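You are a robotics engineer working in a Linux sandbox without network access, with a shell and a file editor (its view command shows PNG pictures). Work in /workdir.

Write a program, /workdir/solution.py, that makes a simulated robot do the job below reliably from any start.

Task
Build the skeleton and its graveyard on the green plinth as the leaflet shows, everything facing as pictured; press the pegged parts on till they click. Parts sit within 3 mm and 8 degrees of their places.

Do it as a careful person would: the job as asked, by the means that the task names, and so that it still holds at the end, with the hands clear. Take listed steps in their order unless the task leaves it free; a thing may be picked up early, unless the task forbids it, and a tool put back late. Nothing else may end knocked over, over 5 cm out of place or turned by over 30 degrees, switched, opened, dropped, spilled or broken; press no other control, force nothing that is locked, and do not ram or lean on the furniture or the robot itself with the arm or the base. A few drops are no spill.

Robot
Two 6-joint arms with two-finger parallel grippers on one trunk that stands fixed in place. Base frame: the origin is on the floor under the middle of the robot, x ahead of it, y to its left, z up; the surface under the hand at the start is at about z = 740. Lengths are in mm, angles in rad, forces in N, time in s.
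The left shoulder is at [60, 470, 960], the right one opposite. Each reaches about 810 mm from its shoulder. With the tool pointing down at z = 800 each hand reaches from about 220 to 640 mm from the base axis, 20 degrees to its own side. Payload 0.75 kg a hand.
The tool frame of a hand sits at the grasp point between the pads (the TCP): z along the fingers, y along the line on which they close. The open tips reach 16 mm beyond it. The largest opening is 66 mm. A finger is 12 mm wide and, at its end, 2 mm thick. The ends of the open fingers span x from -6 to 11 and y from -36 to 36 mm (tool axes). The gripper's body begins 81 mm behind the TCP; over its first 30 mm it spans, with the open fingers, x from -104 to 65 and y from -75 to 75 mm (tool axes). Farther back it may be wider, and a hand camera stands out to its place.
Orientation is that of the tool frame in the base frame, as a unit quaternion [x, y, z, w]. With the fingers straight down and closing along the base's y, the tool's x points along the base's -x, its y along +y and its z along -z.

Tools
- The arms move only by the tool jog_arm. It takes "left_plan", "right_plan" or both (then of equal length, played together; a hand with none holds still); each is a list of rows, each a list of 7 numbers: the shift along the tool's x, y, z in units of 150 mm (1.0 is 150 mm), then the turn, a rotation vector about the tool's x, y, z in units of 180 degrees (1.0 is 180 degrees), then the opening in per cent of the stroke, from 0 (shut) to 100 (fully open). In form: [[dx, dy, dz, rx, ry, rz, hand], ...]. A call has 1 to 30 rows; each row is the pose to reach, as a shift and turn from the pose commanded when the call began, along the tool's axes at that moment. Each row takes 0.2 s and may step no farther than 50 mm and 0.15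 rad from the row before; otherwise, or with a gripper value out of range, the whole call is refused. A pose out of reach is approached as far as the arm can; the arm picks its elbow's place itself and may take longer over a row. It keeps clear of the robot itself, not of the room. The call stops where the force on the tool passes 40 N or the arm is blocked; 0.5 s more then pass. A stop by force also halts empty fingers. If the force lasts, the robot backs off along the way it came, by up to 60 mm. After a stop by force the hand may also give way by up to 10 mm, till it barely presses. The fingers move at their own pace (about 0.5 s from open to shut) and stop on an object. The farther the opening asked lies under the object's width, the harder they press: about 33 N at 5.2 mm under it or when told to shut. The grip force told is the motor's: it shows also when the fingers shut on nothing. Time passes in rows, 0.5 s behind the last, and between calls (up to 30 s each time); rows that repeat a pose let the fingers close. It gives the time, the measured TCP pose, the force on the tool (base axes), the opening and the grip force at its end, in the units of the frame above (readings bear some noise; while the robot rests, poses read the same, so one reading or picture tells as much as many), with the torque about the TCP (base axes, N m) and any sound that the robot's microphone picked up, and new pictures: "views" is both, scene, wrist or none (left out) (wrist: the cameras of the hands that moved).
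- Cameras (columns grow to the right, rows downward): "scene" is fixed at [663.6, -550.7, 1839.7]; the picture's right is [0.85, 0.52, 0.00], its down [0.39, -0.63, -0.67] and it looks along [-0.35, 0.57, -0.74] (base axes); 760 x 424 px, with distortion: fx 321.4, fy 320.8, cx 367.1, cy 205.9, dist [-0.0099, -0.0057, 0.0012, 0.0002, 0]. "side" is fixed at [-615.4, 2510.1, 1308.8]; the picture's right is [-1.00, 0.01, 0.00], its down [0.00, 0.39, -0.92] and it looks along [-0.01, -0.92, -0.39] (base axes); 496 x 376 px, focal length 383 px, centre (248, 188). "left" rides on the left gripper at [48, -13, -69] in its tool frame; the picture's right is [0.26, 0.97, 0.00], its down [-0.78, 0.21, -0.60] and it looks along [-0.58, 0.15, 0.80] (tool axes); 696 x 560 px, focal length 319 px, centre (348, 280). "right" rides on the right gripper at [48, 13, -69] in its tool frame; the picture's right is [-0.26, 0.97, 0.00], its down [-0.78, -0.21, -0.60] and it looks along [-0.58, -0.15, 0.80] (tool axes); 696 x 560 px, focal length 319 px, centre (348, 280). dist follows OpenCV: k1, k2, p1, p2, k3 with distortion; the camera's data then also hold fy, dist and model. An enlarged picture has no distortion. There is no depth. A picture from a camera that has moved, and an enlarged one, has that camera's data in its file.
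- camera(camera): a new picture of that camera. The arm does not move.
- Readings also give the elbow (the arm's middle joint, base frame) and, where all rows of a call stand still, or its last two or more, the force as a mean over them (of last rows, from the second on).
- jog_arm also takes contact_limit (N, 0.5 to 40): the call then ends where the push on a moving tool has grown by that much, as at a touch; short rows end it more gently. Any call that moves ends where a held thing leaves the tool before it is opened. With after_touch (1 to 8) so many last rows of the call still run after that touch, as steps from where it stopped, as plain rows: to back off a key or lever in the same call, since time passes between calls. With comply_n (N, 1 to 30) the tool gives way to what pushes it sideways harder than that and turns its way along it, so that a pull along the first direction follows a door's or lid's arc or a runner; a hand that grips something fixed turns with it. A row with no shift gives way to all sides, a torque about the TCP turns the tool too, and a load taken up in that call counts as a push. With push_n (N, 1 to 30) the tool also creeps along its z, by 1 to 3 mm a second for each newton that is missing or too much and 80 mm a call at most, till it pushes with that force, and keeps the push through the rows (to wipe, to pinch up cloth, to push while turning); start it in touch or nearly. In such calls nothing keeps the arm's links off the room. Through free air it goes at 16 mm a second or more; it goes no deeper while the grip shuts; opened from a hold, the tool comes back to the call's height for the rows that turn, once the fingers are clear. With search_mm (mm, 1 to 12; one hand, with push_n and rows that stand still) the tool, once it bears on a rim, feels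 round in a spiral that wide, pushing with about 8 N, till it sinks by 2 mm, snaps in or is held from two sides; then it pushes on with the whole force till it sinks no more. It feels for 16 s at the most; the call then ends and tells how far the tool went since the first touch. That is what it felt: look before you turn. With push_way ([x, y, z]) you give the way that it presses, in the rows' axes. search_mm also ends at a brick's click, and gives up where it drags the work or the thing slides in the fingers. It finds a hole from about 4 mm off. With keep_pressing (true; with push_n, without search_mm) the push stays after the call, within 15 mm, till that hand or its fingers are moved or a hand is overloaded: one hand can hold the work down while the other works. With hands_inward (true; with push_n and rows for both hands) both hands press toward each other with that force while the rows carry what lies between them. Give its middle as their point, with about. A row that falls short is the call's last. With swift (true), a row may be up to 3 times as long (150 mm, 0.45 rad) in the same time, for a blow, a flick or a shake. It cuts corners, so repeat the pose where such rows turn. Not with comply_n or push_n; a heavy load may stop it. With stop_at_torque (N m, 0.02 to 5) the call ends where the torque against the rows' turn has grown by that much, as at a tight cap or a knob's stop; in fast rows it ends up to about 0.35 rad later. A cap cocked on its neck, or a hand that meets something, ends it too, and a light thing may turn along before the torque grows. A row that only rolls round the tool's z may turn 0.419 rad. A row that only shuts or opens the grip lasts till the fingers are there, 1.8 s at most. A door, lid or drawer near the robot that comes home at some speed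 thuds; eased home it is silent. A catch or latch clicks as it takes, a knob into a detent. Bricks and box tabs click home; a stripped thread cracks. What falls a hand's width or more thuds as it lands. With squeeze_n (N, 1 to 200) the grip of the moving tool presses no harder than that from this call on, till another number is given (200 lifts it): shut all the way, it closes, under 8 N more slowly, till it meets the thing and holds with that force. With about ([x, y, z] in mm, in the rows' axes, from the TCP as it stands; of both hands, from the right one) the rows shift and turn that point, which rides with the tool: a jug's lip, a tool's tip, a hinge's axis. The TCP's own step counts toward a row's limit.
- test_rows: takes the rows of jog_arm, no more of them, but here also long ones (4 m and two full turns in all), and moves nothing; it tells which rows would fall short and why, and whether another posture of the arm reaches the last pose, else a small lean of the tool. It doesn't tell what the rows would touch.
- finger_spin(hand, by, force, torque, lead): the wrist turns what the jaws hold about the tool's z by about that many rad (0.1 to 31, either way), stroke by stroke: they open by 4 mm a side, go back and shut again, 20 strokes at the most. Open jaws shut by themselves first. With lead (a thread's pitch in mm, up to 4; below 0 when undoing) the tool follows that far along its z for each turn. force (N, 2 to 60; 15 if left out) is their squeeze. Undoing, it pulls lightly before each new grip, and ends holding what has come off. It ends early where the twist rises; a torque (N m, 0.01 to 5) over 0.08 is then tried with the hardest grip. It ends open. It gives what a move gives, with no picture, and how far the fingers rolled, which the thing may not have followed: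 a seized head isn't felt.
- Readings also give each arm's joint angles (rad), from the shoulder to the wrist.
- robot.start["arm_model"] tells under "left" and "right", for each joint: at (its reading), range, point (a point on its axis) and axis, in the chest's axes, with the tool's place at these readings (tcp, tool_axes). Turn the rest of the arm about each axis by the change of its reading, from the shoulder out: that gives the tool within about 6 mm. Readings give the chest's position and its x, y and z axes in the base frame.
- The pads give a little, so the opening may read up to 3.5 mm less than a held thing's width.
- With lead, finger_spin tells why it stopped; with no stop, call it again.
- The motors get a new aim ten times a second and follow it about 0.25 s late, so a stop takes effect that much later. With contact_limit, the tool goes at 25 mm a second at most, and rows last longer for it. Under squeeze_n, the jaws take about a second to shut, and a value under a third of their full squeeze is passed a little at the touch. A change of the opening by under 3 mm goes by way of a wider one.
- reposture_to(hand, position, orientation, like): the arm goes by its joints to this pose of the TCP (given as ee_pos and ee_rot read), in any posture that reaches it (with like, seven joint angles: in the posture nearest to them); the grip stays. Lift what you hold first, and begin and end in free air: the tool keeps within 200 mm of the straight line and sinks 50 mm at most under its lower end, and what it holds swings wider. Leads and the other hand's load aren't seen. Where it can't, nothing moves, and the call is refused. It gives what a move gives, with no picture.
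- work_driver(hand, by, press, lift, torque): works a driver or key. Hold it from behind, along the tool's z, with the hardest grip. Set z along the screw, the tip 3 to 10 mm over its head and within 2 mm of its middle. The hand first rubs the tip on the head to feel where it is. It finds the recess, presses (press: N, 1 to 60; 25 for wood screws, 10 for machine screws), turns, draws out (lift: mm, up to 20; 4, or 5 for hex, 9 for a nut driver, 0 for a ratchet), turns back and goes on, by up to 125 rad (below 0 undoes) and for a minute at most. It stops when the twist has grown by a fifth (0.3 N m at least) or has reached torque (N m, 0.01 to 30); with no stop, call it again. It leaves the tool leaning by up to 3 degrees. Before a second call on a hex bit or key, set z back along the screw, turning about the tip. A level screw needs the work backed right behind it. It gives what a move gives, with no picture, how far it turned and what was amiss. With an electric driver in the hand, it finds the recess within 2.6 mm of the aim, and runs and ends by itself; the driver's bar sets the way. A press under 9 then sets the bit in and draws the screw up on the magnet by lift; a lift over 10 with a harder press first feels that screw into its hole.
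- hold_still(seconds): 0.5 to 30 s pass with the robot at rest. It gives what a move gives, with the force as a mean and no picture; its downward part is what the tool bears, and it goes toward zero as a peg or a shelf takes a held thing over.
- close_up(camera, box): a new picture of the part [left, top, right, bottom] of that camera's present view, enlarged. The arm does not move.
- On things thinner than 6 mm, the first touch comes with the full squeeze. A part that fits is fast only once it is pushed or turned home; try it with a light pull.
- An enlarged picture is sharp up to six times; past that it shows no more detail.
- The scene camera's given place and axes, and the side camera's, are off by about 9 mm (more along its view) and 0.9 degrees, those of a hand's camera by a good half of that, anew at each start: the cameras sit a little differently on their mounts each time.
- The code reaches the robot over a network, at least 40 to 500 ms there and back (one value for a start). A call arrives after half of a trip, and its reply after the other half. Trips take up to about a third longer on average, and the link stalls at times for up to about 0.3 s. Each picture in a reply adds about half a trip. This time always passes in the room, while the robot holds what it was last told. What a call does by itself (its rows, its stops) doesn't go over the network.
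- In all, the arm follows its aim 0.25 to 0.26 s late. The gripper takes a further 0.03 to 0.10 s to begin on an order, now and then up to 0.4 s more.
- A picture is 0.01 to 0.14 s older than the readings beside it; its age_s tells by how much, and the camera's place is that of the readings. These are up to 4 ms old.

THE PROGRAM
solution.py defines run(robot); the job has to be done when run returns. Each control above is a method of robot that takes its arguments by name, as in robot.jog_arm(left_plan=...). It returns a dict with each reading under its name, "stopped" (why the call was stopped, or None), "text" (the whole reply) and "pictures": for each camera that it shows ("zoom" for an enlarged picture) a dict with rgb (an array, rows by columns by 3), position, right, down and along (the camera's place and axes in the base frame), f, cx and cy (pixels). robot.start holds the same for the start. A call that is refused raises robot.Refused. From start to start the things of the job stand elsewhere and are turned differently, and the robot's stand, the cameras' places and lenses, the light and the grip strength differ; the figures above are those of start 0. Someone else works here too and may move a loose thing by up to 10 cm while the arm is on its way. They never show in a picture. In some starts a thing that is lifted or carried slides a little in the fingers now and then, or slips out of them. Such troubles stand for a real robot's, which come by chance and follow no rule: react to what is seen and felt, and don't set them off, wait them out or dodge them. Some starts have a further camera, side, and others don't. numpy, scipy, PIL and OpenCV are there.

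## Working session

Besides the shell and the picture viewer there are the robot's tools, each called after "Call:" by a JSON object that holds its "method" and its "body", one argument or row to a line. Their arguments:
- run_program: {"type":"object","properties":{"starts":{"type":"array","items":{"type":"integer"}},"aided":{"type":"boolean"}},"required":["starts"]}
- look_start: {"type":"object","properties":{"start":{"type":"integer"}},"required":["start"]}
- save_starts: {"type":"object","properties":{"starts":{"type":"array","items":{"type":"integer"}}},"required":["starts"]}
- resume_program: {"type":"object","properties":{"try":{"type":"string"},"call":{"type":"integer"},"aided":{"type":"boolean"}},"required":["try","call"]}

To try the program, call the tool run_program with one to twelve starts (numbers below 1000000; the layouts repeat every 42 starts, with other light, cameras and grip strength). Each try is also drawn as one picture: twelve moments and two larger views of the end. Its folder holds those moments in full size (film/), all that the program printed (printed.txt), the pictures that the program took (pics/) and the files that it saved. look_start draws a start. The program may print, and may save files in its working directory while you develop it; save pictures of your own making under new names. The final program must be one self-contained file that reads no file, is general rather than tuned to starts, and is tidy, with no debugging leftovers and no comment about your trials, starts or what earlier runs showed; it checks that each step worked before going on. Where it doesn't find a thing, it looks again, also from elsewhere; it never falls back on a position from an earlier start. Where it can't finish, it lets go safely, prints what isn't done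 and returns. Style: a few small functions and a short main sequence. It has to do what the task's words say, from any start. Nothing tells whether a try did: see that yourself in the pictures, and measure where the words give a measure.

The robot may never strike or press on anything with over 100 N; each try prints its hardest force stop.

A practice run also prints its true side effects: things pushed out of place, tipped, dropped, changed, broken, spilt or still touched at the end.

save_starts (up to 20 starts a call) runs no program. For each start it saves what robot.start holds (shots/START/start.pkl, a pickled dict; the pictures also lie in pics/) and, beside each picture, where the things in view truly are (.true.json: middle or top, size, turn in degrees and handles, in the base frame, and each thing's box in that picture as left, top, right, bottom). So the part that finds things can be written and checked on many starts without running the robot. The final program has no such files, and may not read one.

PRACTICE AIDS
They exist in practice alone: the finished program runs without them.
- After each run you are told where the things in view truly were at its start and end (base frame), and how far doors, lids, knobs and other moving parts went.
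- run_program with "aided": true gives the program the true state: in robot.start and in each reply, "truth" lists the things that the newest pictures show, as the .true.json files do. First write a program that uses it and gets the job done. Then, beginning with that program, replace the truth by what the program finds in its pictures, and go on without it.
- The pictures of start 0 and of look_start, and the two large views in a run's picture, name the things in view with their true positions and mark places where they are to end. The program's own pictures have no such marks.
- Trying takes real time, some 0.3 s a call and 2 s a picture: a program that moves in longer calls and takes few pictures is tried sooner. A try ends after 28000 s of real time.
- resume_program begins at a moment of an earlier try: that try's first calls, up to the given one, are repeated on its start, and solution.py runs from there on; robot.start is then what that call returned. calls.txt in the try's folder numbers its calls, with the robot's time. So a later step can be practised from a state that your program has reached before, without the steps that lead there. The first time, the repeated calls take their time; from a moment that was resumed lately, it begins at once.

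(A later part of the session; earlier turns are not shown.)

```bash
cd /workdir; cat src/c_vision.py src/d_arm.py
```

```text
# ---------------------------------------------------------------- pictures

def camera_pose(picture):
    T = pose(picture['position'])
    T[:3, :3] = Rotation.from_matrix(np.c_[picture['right'], picture['down'], picture['along']]).as_matrix()
    return T


class View:
    """A picture, the camera's pose in the base frame, and the pixels that the fingers leave free."""

    def __init__(self, picture, camera):
        self.rgb, self.camera = picture['rgb'], camera
        self.f, self.centre = picture['f'], np.array([picture['cx'], picture['cy']]) - 0.5
        self.image = cv2.GaussianBlur(np.sqrt(self.rgb.astype('f') / 255 + 0.01), (0, 0), 0.7)
        self.free = np.zeros(self.rgb.shape[:2], np.uint8)
        self.free[3:-3, 3:-3] = 1
        self.maps = {}

    def project(self, points):
        """Pixels of points given in the camera's frame."""
        return self.centre + self.f * points[..., :2] / np.maximum(points[..., 2:], 1)

    def pixel(self, points):
        return self.project(apply(inv(self.camera), points))

    def ground(self, pixels, z):
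        """Where the rays through the pixels meet the height z."""
        rays = np.c_[(np.reshape(pixels, (-1, 2)) - self.centre) / self.f, np.ones(np.size(pixels) // 2)]
        rays = rays @ self.camera[:3, :3].T
        return self.camera[:3, 3] + rays * (z - self.camera[2, 3]) / np.minimum(rays[:, 2:], -0.01)

    def at(self, table, pixels, *more):
        u, v = np.moveaxis(np.clip(np.rint(pixels), 0, np.array(self.free.shape[::-1]) - 1).astype(int), -1, 0)
        return table[(v, u, *more)]

    def mask(self, solids, T, margin=0):
        """The pixels that the solids (at T in the camera's frame) cover."""
        mask = np.zeros_like(self.free)
        for V in solids:
            border = cv2.convexHull(np.int32(self.project(apply(T, V))))
            cv2.fillConvexPoly(mask, border, 1)
            cv2.polylines(mask, [border], True, 1, 2 * margin + 1)
        return mask > 0

    def covered(self, things, margin=0):
        return np.any([self.mask(t.shape.solids, inv(self.camera) @ t.T, margin) for t in things], axis=0)

    def edge_map(self, spread):
        """For 8 directions, how surely an edge of that direction lies within the spread of each pixel."""
        if spread not in self.maps:
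            dx, dy = (cv2.Sobel(self.image, -1, i, 1 - i, scale=1 / 8) for i in (1, 0))
            xx, xy, yy = (dx * dx).sum(2), (dx * dy).sum(2), (dy * dy).sum(2)
            strength, angle, layers = (xx + yy) / (xx + yy + 0.015 ** 2), np.arctan2(2 * xy, xx - yy), []
            for k in range(8):
                layer = strength * np.maximum(np.cos(angle - k * np.pi / 4), 0) ** 2
                layer = cv2.GaussianBlur(cv2.dilate(layer, np.ones((spread, spread))), (0, 0), spread / 2)
                layers.append(np.where(self.free, layer, 0.2))
            self.maps[spread] = np.dstack(layers)
        return self.maps[spread]

    def nearest_edges(self, pixels, normals, reach):
        """The likeliest edge along each normal: its distance and how clear it is."""
        steps, rows = np.arange(-reach - 2, reach + 3), np.arange(len(pixels))
        line = pixels[:, None] + normals[:, None] * steps[:, None]
        aside = (normals[:, ::-1] * [1, -1])[:, None]
        colours = sum(cv2.remap(self.image, (line + k * aside).astype('f'), None, cv2.INTER_LINEAR,
                                borderMode=cv2.BORDER_REPLICATE) for k in (-1.5, 0, 1.5))
        slope = norm(colours[:, 2:] - colours[:, :-2], axis=2) / 6
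        mid = slope[:, 1:-1]
        peaks = (mid >= slope[:, :-2]) & (mid >= slope[:, 2:]) & (self.at(self.free, line[:, 2:-2]) > 0)
        j = (peaks * mid / (mid + 0.03) * np.exp(-(steps[2:-2] / reach) ** 2)).argmax(1)
        a, b, c = slope[rows, j], slope[rows, j + 1], slope[rows, j + 2]
        distance = steps[j + 2] + np.clip((a - c) / 2 / np.minimum(a - 2 * b + c, -1e-9), -0.5, 0.5)
        return distance, peaks[rows, j] * b * b / (b * b + 0.012 ** 2)


class Fit:
    """A shape's pose in the base frame, the length of its edges in view (mm), and the share of them found (score)."""

    def __init__(self, T, score=0.0, length=0.0, information=None):
        self.T, self.score, self.length, self.information = T, score, length, information
        self.evidence = length * (score - 0.3) if length else -np.inf

    def noise(self, view, floor):
        """The covariance of the pose, with what the shape's own errors add, mostly along the line of sight."""
        ray = np.r_[apply(inv(self.T), view.camera[:3, 3]), 0, 0, 0]
        return inv(self.information + np.eye(6) * 1e-4) + np.diag(np.square(floor)) + np.outer(ray, ray) * 0.012 ** 2


def outline(view, shape, T, others=()):
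    """The visible edge points of the shape at T: index, pixel, normal in the picture and length in pixels."""
    eye, seen = view.camera[:3, 3], inv(view.camera) @ T
    i, weight = shape.visible(apply(inv(T), eye))
    way = unit(apply(T, shape.middle) - eye)
    for other in others:
        if norm(np.cross(other.middle - eye, way)) < other.shape.radius + shape.radius:
            shown = ~other.shape.hides(apply(inv(other.T) @ T, shape.points[i]), apply(inv(other.T), eye), 0.5)
            i, weight = i[shown], weight[shown]
    pixels = view.project(apply(seen, shape.points[i]))
    way = view.project(apply(seen, shape.points[i] + shape.tangents[i] * shape.lengths[i, None] / 10)) - pixels + 1e-9
    return i, pixels, unit(way)[:, ::-1] * [1, -1], weight * np.minimum(10 * norm(way, axis=1), 6)


def refine(view, shape, T, spread, others=(), reaches=(8, 5, 3, 3), prior=None):
    """Moves the shape till its edges lie on those in the picture; spread says how firmly the prior holds it."""
    prior = T if prior is None else prior
    hold = np.diag(np.array(spread, float) ** -2) if np.ndim(spread) == 1 else spread
    for reach in reaches:
        i, pixels, normals, length = outline(view, shape, T, others)
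        free = view.at(view.free, pixels) > 0
        if free.sum() < 8:
            return Fit(T)
        points, pixels, normals, length = shape.points[i[free]], pixels[free], normals[free], length[free]
        distance, clear = view.nearest_edges(pixels, normals, reach)
        edges = pixels + normals * distance[:, None]
        for scale in np.maximum(0.6, reach * np.array([0.5, 0.3, 0.2, 0.15])):
            seen = inv(view.camera) @ T
            P = apply(seen, points)
            miss = ((edges - view.project(P)) * normals).sum(1)
            pull = view.f / P[:, 2:] * np.c_[normals, -(normals * P[:, :2]).sum(1) / P[:, 2]] @ seen[:3, :3]
            J = np.c_[pull, np.cross(points, pull)]
            weight = clear * length / 30 / (scale + miss ** 2 / scale) ** 2
            information = J.T @ (J * weight[:, None])
            step = np.linalg.solve(information + hold, J.T @ (weight * miss) - hold @ twist(inv(prior) @ T))
            T = nudged(T, step)
    fit = Fit(T, np.average(clear / (1 + miss ** 2), weights=length), length @ P[:, 2] / view.f, information)
    fit.dev = dict(i=i[free], tgt=edges, n=normals, w=clear * length / 6, e=miss)  # DEV
    return fit


def grid(radius, step, axes=(X, Y)):
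    line = np.arange(-round(radius / step), round(radius / step) + 1) * step
    return np.stack(np.meshgrid(*[line] * len(axes)), -1).reshape(-1, len(axes)) @ np.array(axes)


def search(view, shape, guesses, radius, spread, others=(), axes=(X, Y), keep=4, blur=3):
    """Tries each guessed pose at all shifts within the radius, refines the best few and ranks them."""
    edges, ranked = view.edge_map(blur), []
    shifts = grid(radius, blur * norm(guesses[0][:3, 3] - view.camera[:3, 3]) / view.f, axes)
    for T in guesses:
        i, _, normals, length = outline(view, shape, T, others)
        if len(i):
            some = np.searchsorted(np.cumsum(length), np.linspace(0, length.sum(), 90, endpoint=False))
            way = np.rint(np.arctan2(normals[some, 1], normals[some, 0]) * 8 / np.pi).astype(int) % 8
            scores = view.at(edges, view.pixel(apply(T, shape.points[i[some]]) + shifts[:, None]), way).mean(1)
            for _ in range(-(-keep // len(guesses))):
                best = shifts[scores.argmax()]
                ranked.append(((scores.max() - 0.2) * length.sum(), pose(best) @ T))
                scores[norm(shifts - best, axis=1) < radius / 3] = 0
    ranked.sort(key=FIRST, reverse=True)
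    reaches = (3 * blur, 2 * blur, 4, 3, 3)
    fits = [refine(view, shape, T, spread, others, reaches) for _, T in ranked[:keep]]
    return sorted(fits, key=lambda fit: -fit.evidence) or [Fit(guesses[0])]


# ---------------------------------------------------------------- the arms

UPPER_ARM, FOREARM, HAND = 305.9, 300.0, 199.7
SHOULDER = {'left': np.array([60, 470, 960.0]), 'right': np.array([60, -470, 960.0])}
FLANGE = pose(X * HAND, Y * np.pi / 2)
STIFFNESS = np.array([43, 265, 227, 10.4, 37.1, 10.4]) * 1000  # N mm / rad
DEAD_BAND = rad([0.29, 0.78, 0.5, 0.15, 0.12, 0.35])
SAG = rad([0, -1.15, -0.58, 0, 0.1, 0])
LEAST_MOVE = np.array([0.6, 1.2, 1.5, 2, 1, 3]) / 1000
OPEN = 66.0
PAD = np.array([3, 0, 9.0])


def joint_frames(side, q):
    steps = zip((SHOULDER[side], 0 * X, UPPER_ARM * X, FOREARM * X, 0 * X, 0 * X), (Z, Y, Y, X, Y, X), q)
    T, frames = np.eye(4), []
    for shift, axis, angle in steps:
        T = T @ pose(shift, axis * angle)
        frames.append((T[:3, 3], T[:3, :3] @ axis))
    return frames, T @ FLANGE


def forward(side, q):
    return joint_frames(side, q)[1]


def joints(side, T):
    """The joint angles for a tool pose, elbow up; beyond reach, those of the stretched arm."""
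    d = T[:3, 3] - HAND * T[:3, 2] - SHOULDER[side]
    span, waist, rise = norm(d), np.arctan2(d[1], d[0]), np.arctan2(d[2], norm(d[:2]))
    up = rise + np.arccos(min(1, (span ** 2 + UPPER_ARM ** 2 - FOREARM ** 2) / (2 * span * UPPER_ARM)))
    fore = rise - np.arccos(min(1, (span ** 2 - UPPER_ARM ** 2 + FOREARM ** 2) / (2 * span * FOREARM)))
    M = (pose(turn=Y * fore) @ pose(turn=-Z * waist) @ T @ inv(FLANGE))[:3, :3]
    return np.array([waist, -up, up - fore, np.arctan2(M[1, 0], -M[2, 0]), np.arccos(np.clip(M[0, 0], -1, 1)),
                     np.arctan2(M[0, 1], M[0, 2])])


def stride(side, a, b, shift, turn):
    """How many steps of that size the tool needs between two postures."""
    poses = [forward(side, a + (b - a) * s) for s in np.linspace(0, 1, 2 if abs(b - a).max() < 0.2 else 9)]
    steps = np.array([twist(inv(P) @ Q) for P, Q in zip(poses, poses[1:])])
    return len(steps) * max(norm(steps[:, :3], axis=1).max() / shift, norm(steps[:, 3:], axis=1).max() / turn)


def eased(steps):
    """Shares of a way of so many steps that start and end gently."""
    share = np.cumsum([0.5] + [1.0] * int(np.ceil(steps - 1)) + [0.5, 0.25, 0.1])
    return share / share[-1]


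class Filter:
    """A Kalman filter whose state starts at zero."""

    def __init__(self, spread):
        self.x, self.P = np.zeros(len(spread)), np.diag(np.square(spread))

    def update(self, miss, noise, gate=40):
        """Corrects the state so that miss(state) gets small; refuses what does not fit the rest."""
        x = self.x
        for _ in range(3):
            r = miss(x)
            H = np.array([(miss(x + 1e-5 * e) - r) / 1e-5 for e in np.eye(len(x))]).T
            r = r + H @ (self.x - x)
            S = H @ self.P @ H.T + noise
            gain = self.P @ H.T @ inv(S)
            x = self.x - gain @ r
        self.surprise = r @ inv(S) @ r
        if self.surprise < gate:
            self.x, self.P = x, self.P - gain @ S @ gain.T
        return self.surprise < gate


class Calibration(Filter):
    """The joints' errors, the cameras' mounts, and the place of the plinth that serves as a gauge."""

    def __init__(self):
        arm = np.r_[rad([2, 2, 2, 3, 3, 3]), rad([1, 0.5, 0.5, 0.7, 0.7, 0.3]), rad([0.7, 0.5]), [4] * 3, [0.008] * 3]
        super().__init__(np.r_[arm, arm, 0, 0, 0])
        self.first = {'left': 0, 'right': 20}

    def errors(self, side, q, x=None):
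        """True joint angles less those read: offsets, errors of scale, and sag."""
        e = (self.x if x is None else x)[self.first[side]:]
        middle = np.array([-0.8 * np.sign(SHOULDER[side][1]), -0.9, 1.2, 0, 1.3, 0])
        reach = np.cos(q[1]) + np.cos(q[1] + q[2]) - 1.5
        return e[:6] + e[6:12] * (q - middle) + np.r_[0, e[12:14] * reach, 0, 0, 0]

    def mount(self, side, x=None):
        e = (self.x if x is None else x)[self.first[side] + 14:]
        return pose(e[:3], e[3:6])

    def camera(self, side, q, nominal, x=None):
        return forward(side, q + self.errors(side, q, x)) @ self.mount(side, x) @ nominal

    def plinth(self, x=None):
        e = (self.x if x is None else x)[40:]
        return flat(e[0], e[1], TABLE, e[2])

    def forget_plinth(self):
        self.P[40:] = self.P[:, 40:] = 0

    def expect_plinth(self, T):
        self.x[40:], self.P[40:, 40:] = (T[0, 3], T[1, 3], heading(T)), np.diag([40, 40, 0.2]) ** 2


def finger_solids(width):
    blade = np.array([[x, y, z] for z, xs, ys in ((16, (-2.0, 7.9), (0, 1.1)), (-38, (-22.7, 17.8), (5.85, 27.6)))
                      for x in xs for y in ys])
    root = np.r_[blade[4:], [[-29, 8, -58], [-29, 31, -58]], ring(11, 7, (20, -54))[:, [0, 2, 1]],
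                 ring(11, 31, (20, -54))[:, [0, 2, 1]]]
    return [(V + Y * width / 2) * [1, s, 1] for V in (blade, root) for s in (1, -1)]


BODY = [box(169, 156, -160, -81, (-19.5, 0)), box(46, 70, -81, -52, (52, 0)), box(70, 70, -235, -160)]
BODY_POINTS = np.r_[Shape(BODY, step=25).points, grid(72, 24) + [-19.5, 0, -81], [[52, 0, -52]]]
FINGER_POINTS = Shape(finger_solids(0)[::2], step=5).points


def finger_points(width):
    finger = FINGER_POINTS + Y * width / 2
    return np.r_[finger, finger * [1, -1, 1]]


def hand_points(width):
    """Points all over the fingers and the body of the hand, in the tool's frame."""
    return np.r_[finger_points(width), BODY_POINTS]


def hand(T, width):
    return Thing(Shape(finger_solids(width) + BODY, step=50), T)


def links(side, T):
    """Points round the upper arm, and round the forearm, at this tool pose."""
    frames = joint_frames(side, joints(side, T))[0]
    return [(np.linspace(frames[k][0], frames[k + 1][0], 8)[:, None] + box(64, 64, -32, 32)).reshape(-1, 3) for k in (1, 2)]


def slack(side, T):
    """How far the nearest joint stays from its limit at this tool pose."""
    q = joints(side, T)
    return min(q[2] - 0.35, q[1] + 1.95, 2 * (-0.15 - q[1]), 1.6 - abs(q[3]), q[4] - 0.25, 2.2 - q[4], 3.05 - abs(q[5]))


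class Arm:
    """One arm with its hand and camera. To the part that it holds it is the base."""
    stack = []

    def __init__(self, robot, side, table):
        self.robot, self.side, self.table, self.calibration = robot, side, table, table.calibration
        self.outward = np.sign(SHOULDER[side][1])
        self.home = flat(330, 400 * self.outward, 1030) @ DOWN
        self.read(robot.start)
        self.command, self.bias, self.band, self.unsure = self.q + SAG, SAG, DEAD_BAND, True
        self.opening, self.clicked = OPEN, False
        self.held = self.grasp = self.origin = self.goal = None
        self.nominal = inv(forward(side, self.q)) @ camera_pose(robot.start['pictures'][side])
        self.blank = View(robot.start['pictures'][side], None)

    def read(self, reply):
        T = pose(reply[self.side + '_ee_pos'])
        T[:3, :3] = Rotation.from_quat(reply[self.side + '_ee_rot']).as_matrix()
        self.reply, self.q = reply, joints(self.side, T)
        self.width, self.force = reply[self.side + '_width'], np.array(reply[self.side + '_contact_force'])

    @property
    def tool(self):
        """Where the tool truly is."""
        return self.truly(self.q)

    T = tool

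    @property
    def points(self):
        """The hand and what it holds, in the tool's frame."""
        points = hand_points(self.opening or self.width)
        return np.r_[points, apply(self.held.place, self.held.shape.some)] if self.held else points

    @property
    def emptied(self):
        """Whether the fingers have shut where there should be a part between them."""
        return self.held and self.width < self.grasp.width / 2 - 1

    @property
    def other(self):
        return self.table.arms[self is self.table.arms[0]]

    def limb(self, T):
        """Points on the arm, the hand and its load at this tool pose."""
        return np.concatenate([apply(T, self.points), *links(self.side, T)])

    def body(self, T):
        """The arm and the hand at this tool pose, as things."""
        return [hand(T, (self.opening or self.width) + 4), Thing(Shape(links(self.side, T), step=200), np.eye(4))]

    def truly(self, q):
        return forward(self.side, q + self.calibration.errors(self.side, q))

    def aim(self, T):
        """The joint readings at which the tool truly is at T."""
        q = joints(self.side, T)
        return q - self.calibration.errors(self.side, q - self.calibration.errors(self.side, q))

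    def rows(self, commands):
        back, steps = inv(forward(self.side, self.command)), [np.zeros(6)]
        for q in commands:
            step = twist(back @ forward(self.side, q))
            if norm(step[3:] - steps[-1][3:]) > np.pi:
                step[3:] -= 2 * np.pi * unit(step[3:])
            steps.append(step)
        return {self.side + '_plan': [[*(step / np.repeat([150, np.pi], 3)).tolist(), 100 * self.opening / OPEN]
                                      for step in steps[1:]]}

    def allows(self, path):
        """Whether the robot would let the arm go through these joint readings."""
        some = np.linspace(0, len(path) - 1, min(len(path), 30)).round().astype(int)
        text = self.robot.test_rows(**self.rows([path[i] + SAG for i in some]))['text']
        if 'would fall short' in text: log('   refused', text.split('(')[1][:70])  # DEV
        return 'would fall short' not in text

    def play(self, commands, **options):
        """Plays joint commands as rows."""
        commands = [a + (b - a) * s for a, b in zip([self.command] + commands, commands)
                    for s in np.linspace(0, 1, max(1, int(np.ceil(stride(self.side, a, b, 47, 0.14)))) + 1)[1:]]
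        for k in range(0, len(commands), 30):
            self.read(self.robot.jog_arm(**self.rows(commands[k:k + 30]), **options))
            self.command = commands[k:k + 30][-1]
            self.clicked |= 'snap' in self.reply['text']
            if 'heard' in self.reply['text']: log('    ', said(self.reply).split(']', 1)[-1])  # DEV
            if self.reply['stopped'] or 'out of reach' in self.reply['text']:
                log('STOP', self.reply['stopped'], self.q, self.force, said(self.reply))
                self.command, self.bias, self.unsure = self.q + (0 if self.reply['stopped'] else SAG), SAG, True
                raise Trouble(self.reply['stopped'] or 'the arm could not get there')
            if self.emptied:
                raise Trouble(f'the {self.held.name} slipped out')

    def settle(self):
        """After a stop the commanded pose is not known; this sets it anew, in free air."""
        T = forward(self.side, self.q + SAG)
        self.read(self.robot.reposture_to(hand=self.side, position=T[:3, 3].tolist(),
                                          orientation=Rotation.from_matrix(T[:3, :3]).as_quat().tolist()))
        self.command, self.bias, self.unsure = joints(self.side, T), SAG, False

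    def follow(self, path, free=True):
        """Goes through joint readings, leading each moving joint by its friction; in free air it learns the sag."""
        steps = np.diff([self.q, *path], axis=0)
        moving, lead, commands = abs(steps).sum(0) > LEAST_MOVE, np.zeros(6), []
        for q, step in zip(path, steps):
            lead = np.where(moving & (abs(step) > 1e-4), np.sign(step), lead)
            commands.append(q + self.bias + lead * self.band)
        self.play([np.where(moving, q, self.command) for q in commands + commands[-1:] * 2 + [path[-1] + self.bias]])
        if free:
            short = moving * (path[-1] - self.q)
            self.bias = (self.bias + 0.35 * short).clip(SAG - 0.025, SAG + 0.025)
            self.band = (self.band + 0.2 * short * lead).clip(0.7 * DEAD_BAND, 1.3 * DEAD_BAND)
            if abs(path[-1] - self.q).max() > 0.05:
                log('HELD BACK', path[-1] - self.q, said(self.reply))
                raise Trouble('something held the arm back')

    def levers(self, point):
        """How a point in the hand moves with each joint."""
        return np.transpose([np.cross(axis, point - origin) for origin, axis in joint_frames(self.side, self.q)[0]])

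    def nudge(self, point, shift, which, free=True):
        """Shifts a point in the hand a little by as few joints as will do, since each sticks and slips."""
        step = np.zeros(6)
        step[which] = np.linalg.solve(self.levers(point)[:len(which), which], shift[:len(which)])
        self.follow([self.q + step * s for s in eased(norm(shift) / 2.5)[:-1]] + [self.q + step], free)

    def ramp(self, command):
        self.play([self.command + (command - self.command) * s for s in (0.3, 0.55, 0.75, 0.9, 1, 1)])

    def push(self, point, force):
        """Leads the springy joints by as much as exerts that force at the point."""
        lead = force @ self.levers(point) / STIFFNESS
        self.ramp(self.q + self.bias + lead + self.band * np.tanh(2 * lead / self.band))

    def line(self, start, end, pace):
        """Joint readings on the straight way between two tool poses."""
        turn = twist(inv(start) @ end)[3:]
        shift = end[:3, 3] - start[:3, 3]
        steps = eased(max(norm(shift) / pace, norm(turn) / min(0.1, pace / 100)))
        return [self.aim(pose(shift * s) @ start @ pose(turn=turn * s)) for s in steps]

    def move(self, T, within=None, pace=30.0, at=PAD, free=True):
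        """Goes straight to T, and corrects till the point at (in the tool's frame) is within so many mm."""
        self.follow(self.line(self.tool, T, pace), free)
        for _ in range(4):
            if within and norm(apply(self.tool, at) - apply(T, at)) > within:
                self.follow([self.aim(T)])

    def above(self, T, floor):
        """T raised till the hand and its load are above the floor, and drawn in as far as the reach asks."""
        T = raised(T, max(0, floor - apply(T, self.points)[:, 2].min()))
        while joints(self.side, T)[2] < 0.4:
            T = pose(2 * unit((SHOULDER[self.side] - T[:3, 3] + HAND * T[:3, 2]) * [1, 1, 0])) @ T
        return T

    def routes(self, T):
        """Joint readings that go up, across clear of all things, and down to T, clear of the other arm; the lowest first."""
        start, things, other = self.tool, self.table.others(self.held) + self.table.leaflets, self.other.body(self.other.tool)
        berth = min(25, gap(self.limb(start), other) - 3, gap(self.limb(T), other) - 3)
        for floor in TABLE + np.arange(110, 350, 20):
            up, over = self.above(start, floor), self.above(T, floor)
            a, b = self.aim(up), self.aim(over)
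            across = [a + (b - a) * s for s in eased(stride(self.side, a, b, 40, 0.12))]
            swept = np.concatenate([apply(self.truly(q), self.points) for q in across])
            if swept[:, 2].min() > TABLE + 95 and gap(swept, things, 16) > 15:
                rise, sink = (self.line(P, Q, 25) if abs(P - Q).max() > 0.1 else [] for P, Q in ((start, up), (over, T)))
                if gap(np.concatenate([self.limb(self.truly(q)) for q in rise + across + sink]), other) > max(5, berth):
                    yield rise + across + sink

    def way(self, T, margin=0):
        """A route to T that the robot allows, with a margin toward itself, if there is one."""
        end = self.aim(pose(-(X + Z) * margin) @ T)
        return next((route for route in islice(self.routes(T), 0, 5, 2) if self.allows(route + [end])), None)

    def travel(self, T):
        if self.unsure:
            self.follow(self.line(self.tool, self.above(self.tool, TABLE + 120), 20), free=False)
            self.settle()
        path = self.way(T)
        if not path:
            raise Trouble('there is no free way for the arm')
        self.follow(path)

    def grip(self, opening, **options):
        self.opening = opening
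        self.play([self.command] * 3, **options)

    @property
    def sight(self):
        """The camera's present view, without a picture."""
        view = copy(self.blank)
        view.camera = self.calibration.camera(self.side, self.q, self.nominal)
        return view

    def look(self, box=None):
        if box is None:
            picture = self.robot.camera(camera=self.side)['pictures'][self.side]
        else:
            picture = self.robot.close_up(camera=self.side, box=[int(b) for b in box])['pictures']['zoom']
        return self.view(picture)

    def view(self, picture):
        q = joints(self.side, camera_pose(picture) @ inv(self.nominal))
        view = View(picture, self.calibration.camera(self.side, q, self.nominal))
        view.q = q
        view.free[view.mask(finger_solids(self.width), inv(self.calibration.mount(self.side) @ self.nominal), 4)] = 0
        return view
```

```bash
cd /workdir; cat src/e_survey.py src/f_plan.py
```

```text
# ---------------------------------------------------------------- learning the arms' errors

FREE = (15, 15, 15, 0.1, 0.1, 0.1)


def measure_mount(arm, picture):
    """Finds how the camera sits on the hand from the outline of the fingers."""
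    blades = Shape(finger_solids(arm.width)[:2], step=1)
    blades.sharp[:] = False
    blades.sides[blades.points[:, 2] < -24] = 0
    view = View(picture, arm.nominal)
    fit = search(view, blades, [np.eye(4)], 10, (4, 4, 4, 0.008, 0.008, 0.008), axes=(X, Y, Z), keep=8, blur=7)[0]
    noise = inv(fit.information + np.eye(6) * 1e-6) + np.diag([0.1] * 3 + [0.001] * 3) ** 2 if fit.score > 0.6 else None
    log('mount', arm.side, fit.score, twist(fit.T))
    return noise is not None and arm.calibration.update(lambda x: twist(arm.calibration.mount(arm.side, x) @ fit.T), noise)


def learn_from_plinth(arm, view, fit):
    seen, cal = inv(view.camera) @ fit.T, arm.calibration
    lever = np.eye(6)
    lever[:3, 3:] = np.cross(np.eye(3), inv(seen)[:3, 3])
    noise = inv(fit.information + np.eye(6) * 1e-6) + lever @ np.diag([0.6] * 3 + [0.002] * 3) ** 2 @ lever.T
    ok = cal.update(lambda x: twist(inv(cal.camera(arm.side, view.q, arm.nominal, x) @ seen) @ cal.plinth(x)), noise)
    view.camera = cal.camera(arm.side, view.q, arm.nominal)
    fit.T = view.camera @ seen
    return ok


def tool_looking_at(arm, target, distance, way, roll, row=-0.45):
    """A tool pose whose camera sees the target above the fingers, along that way."""
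    ray = unit(apply(arm.nominal, [0, row, 1]) - arm.nominal[:3, 3])
    R = swing(-Z, way) @ pose(turn=Z * roll) @ DOWN @ swing(ray, Z)
    return pose(target - R[:3, :3] @ (ray * distance + arm.nominal[:3, 3])) @ R


def slanted(azimuth, slope):
    return np.array([np.cos(azimuth) * np.sin(slope), np.sin(azimuth) * np.sin(slope), -np.cos(slope)])


def aloft(T, floor):
    """Whether all of the hand is above the floor, before the leaflet and off the robot's deck."""
    x, y, z = apply(T, hand_points(OPEN)).T
    return z.min() > floor and (x - 0.55 * (z - TABLE)).max() < 555 and T[0, 3] > 215 and x.min() > 120


def viewpoints(arm, target, distances, slopes, floor):
    """All tried tool poses within reach that look at the target and stay above the floor."""
    away = np.arctan2(*(target - SHOULDER[arm.side])[1::-1])
    poses = [tool_looking_at(arm, target, d, slanted(away + a, s), away + r) for d in distances for s in rad(slopes)
             for a in rad(np.arange(0, 360, 30)) for r in rad(np.arange(-120, 121, 40))]
    return [T for T in poses if slack(arm.side, T) > 0.15 and aloft(T, floor)]


def frame(view, points, margin=12.0):
    """A box of the picture that holds the points."""
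    pixels, size = view.pixel(points), np.array(view.free.shape[::-1])
    half = min(1, max(1 / 6, ((np.ptp(pixels, axis=0) + 2 * margin) / size).max())) * size / 2
    middle = np.clip((pixels.min(0) + pixels.max(0)) / 2, half, size - half)
    return np.r_[middle - half, middle + half]


def close_look(arm, points, margin=12.0):
    return arm.look(frame(arm.sight, points, margin))


def gauge(arm, guesses, radius, view):
    """Learns from the plinth as it shows in the view; tells whether it was found."""
    guesses = [pose(s * (T[:3, 3] - view.camera[:3, 3])) @ T for T in guesses for s in (0, -0.06, 0.06, -0.12, 0.12)]
    fit = search(view, PLINTH, guesses, radius, FREE, keep=12, blur=6)[0]
    if fit.score > 0.6 and not arm.calibration.P[40:].any():
        arm.calibration.expect_plinth(fit.T)
    ok = fit.score > 0.6 and learn_from_plinth(arm, view, fit)
    log('gauge', arm.side, fit.score, ok, getattr(arm.calibration, 'surprise', 0), twist(fit.T) * D)
    return ok


def calibrate(arm, around):
    """Learns the arm's errors from looking at the plinth in postures that differ as much as they can."""
    cal, been, good = arm.calibration, [], 0
    poses = viewpoints(arm, np.r_[around, TABLE + 20], (250, 330, 430), (10, 25, 40, 55), 870)
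    postures = np.array([joints(arm.side, T) for T in poses])
    while good < 7 and len(been) < 16:
        if good:
            merit = norm((postures[:, None] - been) * [3, 2, 1.5, 1.5, 1.5, 0.5], axis=2).min(1)
        else:
            merit = np.array([T[2, 3] / 100 - 4 * T[2, 2] for T in poses]) - abs(postures[:, 5])
        arm.travel(poses.pop(merit.argmax()))
        been, postures = been + [arm.q], np.delete(postures, merit.argmax(), axis=0)
        if good:
            guesses = [cal.plinth() @ pose(turn=Z * a) for a in rad([-4, 0, 4])]
            good += gauge(arm, guesses, 30, close_look(arm, apply(cal.plinth(), PLINTH.corners), 30))
        else:
            view = arm.look()
            good += gauge(arm, Part('plinth').turned(flat(*(green_patch(view)[1] or around), TABLE)), 45, view)
    if good < 5:
        raise Trouble(f'the {arm.side} camera does not make out the plinth')


# ---------------------------------------------------------------- choosing arm, grasp and place

ACROSS, ALONG, ROUND = (0, 180), (90, 270), range(0, 360, 15)


def pinch(point, ways, width, cost=0, slope=0):
    """Poses of the pads round a point of a part, for each way to close (0: along y), with the width there and a cost."""
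    return [(pose(point, Y * rad(slope)) @ pose(turn=Z * rad(way)) @ DOWN, width, cost) for way in ways]


GRIPS = dict(
    plinth=pinch((0, 19, 40), ACROSS, 46),
    fence=pinch((0, 0, 24), ACROSS, 6),
    cross=pinch((0, 0, 45), ACROSS, 8),
    gravestone=pinch((0, 0, 38), ACROSS, 8),
    candle=pinch((0, 0, 24), ROUND, 12),
    pumpkin=pinch((0, 0, 14), ROUND[::3], 33),
    raven=pinch((-1, 0, 17), ACROSS, 15),
    pelvis=pinch((0, 0, 13), ACROSS, 18) + pinch((0, 0, 17), ALONG, 52, 2),
    leg=pinch((1, 0, 10.3), ACROSS, 8),
    arm=pinch((1, 0, 10.3), ACROSS, 8),
    backbone=pinch((0, 0, 22), ROUND, 20),
    ribcage=pinch((0, 0, 29), ACROSS, 33) + pinch((0, 0, 52), ACROSS + ALONG, 8, 4),
    skull=pinch((0, 0, 39), ALONG, 39) + pinch((0, 0, 39), ACROSS, 49, 1),
    hat=pinch((0, 0, 18), ROUND, 26))
SPARE_GRIPS = dict(  # for parts that have fallen over or stand in a tight place
    fence=pinch((0, 0, 2.5), ALONG, 48, 3) + pinch((0, 0, -5.5), ALONG, 23.4, 2) + pinch((0, 0, 2.5), ACROSS, 6, 2),
    cross=pinch((0, 0, 19), ALONG, 10.7, 2) + pinch((0, 0, 19), ACROSS, 8, 2),
    gravestone=pinch((0, 0, 12), ALONG, 38, 2) + pinch((0, 0, 12), ACROSS, 8, 2),
    candle=pinch((0, 0, 0), ROUND, 12, 2),
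    pumpkin=pinch((0, 0, 10), ROUND[1::3], 33, 3) + pinch((0, 0, 10), ROUND[2::3], 33, 3),
    raven=pinch((-6.9, 0, 28.9), (0, 25, 50, 130, 155, 180, 205, 230, 310, 335), 11, 4) + pinch((0, 0, 3), ROUND, 16, 3),
    pelvis=pinch((0, 0, 7), ACROSS, 18, 2) + pinch((18.4, 0, 21), ACROSS, 9.5, 4) + pinch((-18.4, 0, 21), ACROSS, 9.5, 4),
    leg=pinch((38.6, 0, -15), ACROSS + ALONG, 7.3, 2, -7) + pinch((21, 0, 7.6), ACROSS + ALONG, 8, 2, 84),
    arm=pinch((15, 0, -16), ACROSS + ALONG, 7, 2, -6) + pinch((31, 0, -25), ACROSS + ALONG, 6.3, 2, 72),
    backbone=pinch((0, 0, 3.6), ROUND, 20, 2),
    ribcage=pinch((0, 0, 20), ALONG, 45.6, 2) + pinch((0, 0, 5), ROUND, 19, 3),
    skull=pinch((0, 0, 40), (30, 150, 210, 330), 47, 3) + pinch((0, 0, 40), (60, 120, 240, 300), 42, 3),
    hat=pinch((0, 0, 1.2), ROUND, 37.6, 3))
TOPS = dict(plinth=(13, TOMB), tray=(12,), rack=(40,))  # the heights at which the large things can bear a fallen part
DECK = Thing(Shape([box(400, 1400, -100, 100)], step=500), flat(-32, 0, TABLE))
NEIGHBOURS = Shape([box(600, 600, 0, 85)], step=500)  # room kept for what stands beside the mat
LEAFLETS = Shape([np.r_[rim(500, width, -100, (195 + back, 0)), rim(225, width, 400, (332 + back, 0))]  # and for what leans behind it
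                  for width, back in ((640, 8), (2000, 46))], step=500)

Grasp = namedtuple('Grasp', 'T width opening cost')  # T is the tool's pose in the part's frame
Hold = namedtuple('Hold', 'cost arm grasp T')  # an arm that can hold a part at the pose T


def tilted(grips, tilts):
    return [Grasp(P @ pose(turn=Y * tilt) @ pose(-PAD), width, min(OPEN, width + 13), cost)
            for P, width, cost in grips for tilt in rad(tilts)]


def seat_grasps(part):
    """The grasps with which the part can be put in its seat."""
    return tilted(GRIPS[part.name], range(-45, 46, 5))


def table_grasps(part):
    """The grasps from whichever side of the part is up, no deeper than what it rests on lets the fingers go."""
    floor, found = part.corners[:, 2].min(), []
    for grip in GRIPS[part.name] + SPARE_GRIPS.get(part.name, []):
        shut = hand(np.eye(4), grip[1] + 3)
        for grasp in tilted([grip], range(0, 360, 5)):
            T = part.T @ grasp.T
            lift = max(0, floor + 1.5 - apply(T, finger_points(grasp.opening))[:, 2].min()) if T[2, 2] < -0.65 else np.inf
            if lift < 8:
                T = inv(part.T) @ pose(lift * (Z - T[2, 1] * T[:3, 1]) / (1 - T[2, 1] ** 2)) @ T
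                if gap(apply(inv(T), part.shape.some), [shut], 2) > 0:
                    found.append(grasp._replace(T=T, cost=grasp.cost + lift / 2))
    return found


def strain(arm, T):
    """A cost that grows as the hand leans, and toward the limits of the arm's reach."""
    left = slack(arm.side, T) if T[2, 2] < -0.45 else 0
    return np.inf if left < 0.02 else 12 * max(0, 0.3 - left) + 80 * max(0, 0.08 - left) + 3.6 * np.arccos(min(1, -T[2, 2]))


def approach(T, opening):
    """Points on the fingers as they come in to the tool pose T, and on the body of the hand there."""
    return np.concatenate([apply(T @ pose(-Z * back), finger_points(opening)) for back in (0, 20, 45)]), apply(T, BODY_POINTS)


def room(points, things):
    """How far the points stay from the things and the table."""
    return min(points[:, 2].min() - TABLE, gap(points, things, 12))


class Table:
    """The things on the table, and the two arms that work there."""

    def __init__(self, robot):
        self.calibration, self.mat, self.leaflets, self.neighbours = Calibration(), None, [], []
        self.arms, self.things = [Arm(robot, side, self) for side in SHOULDER], []
        self.lost, self.ferried, self.tried, self.setbacks = [], [], [], 0

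    def lay_out(self, mat):
        low, high = self.mat = mat
        self.leaflets = [Thing(LEAFLETS, flat(high[0], (low[1] + high[1]) / 2, TABLE))]
        self.neighbours = [Thing(NEIGHBOURS, flat(low[0] + 300, y, TABLE)) for y in (low[1] - 355, high[1] + 360)]

    def named(self, name):
        return [thing for thing in self.things if thing.name == name]

    def others(self, *parts):
        return [thing for thing in self.things if thing not in parts]

    def borne_by(self, part):
        """The part and all that sits on it."""
        return [thing for thing in self.things if part in thing.stack]

    def floor(self, points, part):
        """The height of what the part would lie on under each of the points."""
        heights = np.full(len(points), TABLE)
        for thing in self.others(part):
            for top in TOPS.get(thing.name, ()):
                under = points * [1, 1, 0] + Z * (TABLE + top - 3)
                heights[thing.shape.distance(apply(inv(thing.T), under)) < -2.5] = TABLE + top
        return heights

    def crowding(self, arm, T, opening, things):
        """A cost that grows as the hand, on its way to T, comes near to anything."""
        fingers, body = approach(T, opening)
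        least = min(room(fingers, things), room(body, things) - 5,
                    gap(apply(forward(arm.side, arm.aim(T) + SAG), hand_points(opening)) + Z * 22, [DECK]) - 12)
        risk = (5 - gap(body, self.neighbours + self.leaflets, 5)) / 3 + (5 - gap(fingers, self.leaflets, 5)) / 6
        return np.inf if least < 1 else max(0, 7 - least) ** 2 / 8 + risk

    def plan(self, part, grasps, goals, limit=np.inf):
        """The cheapest arm, grasp and goal for taking the part to one of the goals (pose, cost); None if there is none."""
        self.park(*self.arms)
        things, queue, numbers, refused = self.others(*self.borne_by(part)), [], count(), 0
        for arm, grasp in product(self.arms, grasps):
            heappush(queue, (grasp.cost + strain(arm, part.T @ grasp.T), next(numbers), 0, arm, grasp, None))
        while queue and queue[0][0] < limit and refused < 25:
            cost, _, stage, arm, grasp, goal = heappop(queue)
            if stage == 0:
                cost += self.crowding(arm, part.T @ grasp.T, grasp.opening, things)
                later = [(cost + more + strain(arm, T @ grasp.T), T) for T, more in goals if cost + more < limit]
            elif stage == 1:
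                later = [(cost + self.crowding(arm, goal @ grasp.T, min(OPEN, grasp.width + 8), things), goal)]
            elif arm.way(part.T @ grasp.T, margin=5) and arm.way(goal @ grasp.T, margin=5):
                log('  plan', part.name, arm.side, 'cost', cost, 'lean', *[np.degrees(np.arccos(min(1, -(T @ grasp.T)[2, 2]))) for T in (part.T, goal)], 'w', grasp.width, 'from', part.T[:2, 3], 'goal', twist(goal) * D)
                return arm, grasp, goal
            else:
                later, refused = [], refused + 1
            for cost, goal in later:
                heappush(queue, (cost, next(numbers), stage + 1, arm, grasp, goal))

    def holds(self, part, grasps, poses):
        """All ways to hold the part at one of the poses."""
        for arm, grasp, T in product(self.arms, grasps, poses):
            cost = grasp.cost + strain(arm, T @ grasp.T)
            cost += self.crowding(arm, T @ grasp.T, grasp.opening, self.others(part)) if cost < np.inf else 0
            if cost < np.inf:
                yield Hold(cost, arm, grasp, T)

    def meeting(self, part, giver, taker):
        """A pose of the part in the air at which both holds are easy, each hand on its own side; None if there is none."""
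        a, b = giver.grasp.T[:3, 2], taker.grasp.T[:3, 2]
        side, up, level = unit(b - a) * giver.arm.outward, -unit(a + b), np.eye(4)
        level[:3, :3] = np.cross(side, up), side, up
        ranked, things = [], [*self.others(part), *self.leaflets, *self.neighbours, DECK]
        for x, y, z, yaw, pitch in product((350, 440), (0, 160, -160), (150, 210, 290), rad([0, 30, -30]), rad([0, -25, -50])):
            T = flat(x, y, TABLE + z, yaw) @ pose(turn=Y * pitch) @ level @ pose(-part.shape.middle)
            tools = [(giver.arm, T @ giver.grasp.T), (taker.arm, T @ taker.grasp.T), (taker.arm, T @ taker.grasp.T @ pose(-Z * 65))]
            ranked.append((min(0.4, *[slack(arm.side, tool) for arm, tool in tools]) - z / 2000, T, tools))
        for merit, T, tools in sorted(ranked, key=FIRST, reverse=True)[:40]:
            points = np.concatenate([apply(tool, hand_points(OPEN)) for _, tool in tools])
            if merit > 0.02 and room(points - Z * 25, things) > 11 and gap(points, things) > 25:
                return T

    def plan_handover(self, part, givers, goals):
        """One of the givers' holds, one of the other hand that takes the part to a goal, and where the two meet; or None."""
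        takers, pairs = list(self.holds(part, seat_grasps(part), goals)), []
        for giver in givers:
            facing = [(giver.grasp.T[:3, 2] @ taker.grasp.T[:3, 2], taker) for taker in takers if taker.arm is not giver.arm]
            pairs += sorted([(giver.cost + taker.cost + 8 * cosine, giver, taker) for cosine, taker in facing if -0.8 < cosine < -0.15],
                            key=FIRST)[:10]
        for _, giver, taker in sorted(pairs, key=FIRST):
            fingers, body = approach(taker.grasp.T, taker.grasp.opening)
            giving = [hand(giver.grasp.T, giver.grasp.opening)]
            T = self.meeting(part, giver, taker) if gap(fingers, giving) > 4 and gap(body, giving) > 20 else None
            if T is not None and all(hold.arm.way(P @ hold.grasp.T, margin=5) for hold in (giver, taker) for P in (hold.T, T)):
                log('  handover', part.name, giver.arm.side, giver.cost, taker.cost, 'w', giver.grasp.width, 'angle', np.degrees(np.arccos(giver.grasp.T[:3, 2] @ taker.grasp.T[:3, 2])), 'at', apply(T, part.shape.middle))
                return giver, taker, T

    def spots(self, part, attitude, reserved=()):
        """Goals in that attitude on free places of the mat, with a cost for being cramped, hard to reach or far away."""
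        (low, high), laid = self.mat, part.shape.laid(attitude, Z * TABLE)
        radius = norm(apply(laid, part.shape.corners)[:, :2], axis=1).max()
        places = np.mgrid[low[0] + radius:high[0] - radius:12, low[1] + radius:high[1] - radius:12].reshape(2, -1).T
        free = np.min([thing.shape.distance(apply(inv(thing.T), np.c_[places, np.full(len(places), TABLE + z)]))
                       for thing in [*self.others(part), *reserved] for z in (8, 30)], axis=0) - radius
        reach = cdist(places, [shoulder[:2] for shoulder in SHOULDER.values()]).min(1)
        cost = ((40 - free).clip(0) + (reach - 560).clip(0) + (275 - places[:, 0]).clip(0)) / 8
        cost, goals = np.where(free < 10, np.inf, cost + norm(places - part.T[:2, 3], axis=1) / 150), []
        while len(goals) < 100 and cost.min() < np.inf:
            best = places[cost.argmin()]
            goals += [(flat(*best, 0, yaw) @ laid, cost.min()) for yaw in rad(np.arange(0, 360, 45))]
            cost[norm(places - best, axis=1) < 40] = np.inf
        return goals

    def free_goal(self, arm):
        """The best free place for what the arm holds, in the attitude in which it was picked up."""
        def cost(spot):
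            T = spot[0] @ inv(arm.held.place)
            return spot[1] + strain(arm, T) + self.crowding(arm, T, arm.grasp.opening, self.others(arm.held))
        return min([(arm.origin, 5), *self.spots(arm.held, arm.origin)], key=cost)[0]

    def park(self, *arms):
        """Takes the hands aside, first one that has a free way."""
        away = [arm for arm in arms if norm(arm.tool[:3, 3] - arm.home[:3, 3]) > 50]
        for arm in sorted(away, key=lambda arm: len(away) > 1 and not arm.way(arm.home)):
            arm.travel(arm.home)
```

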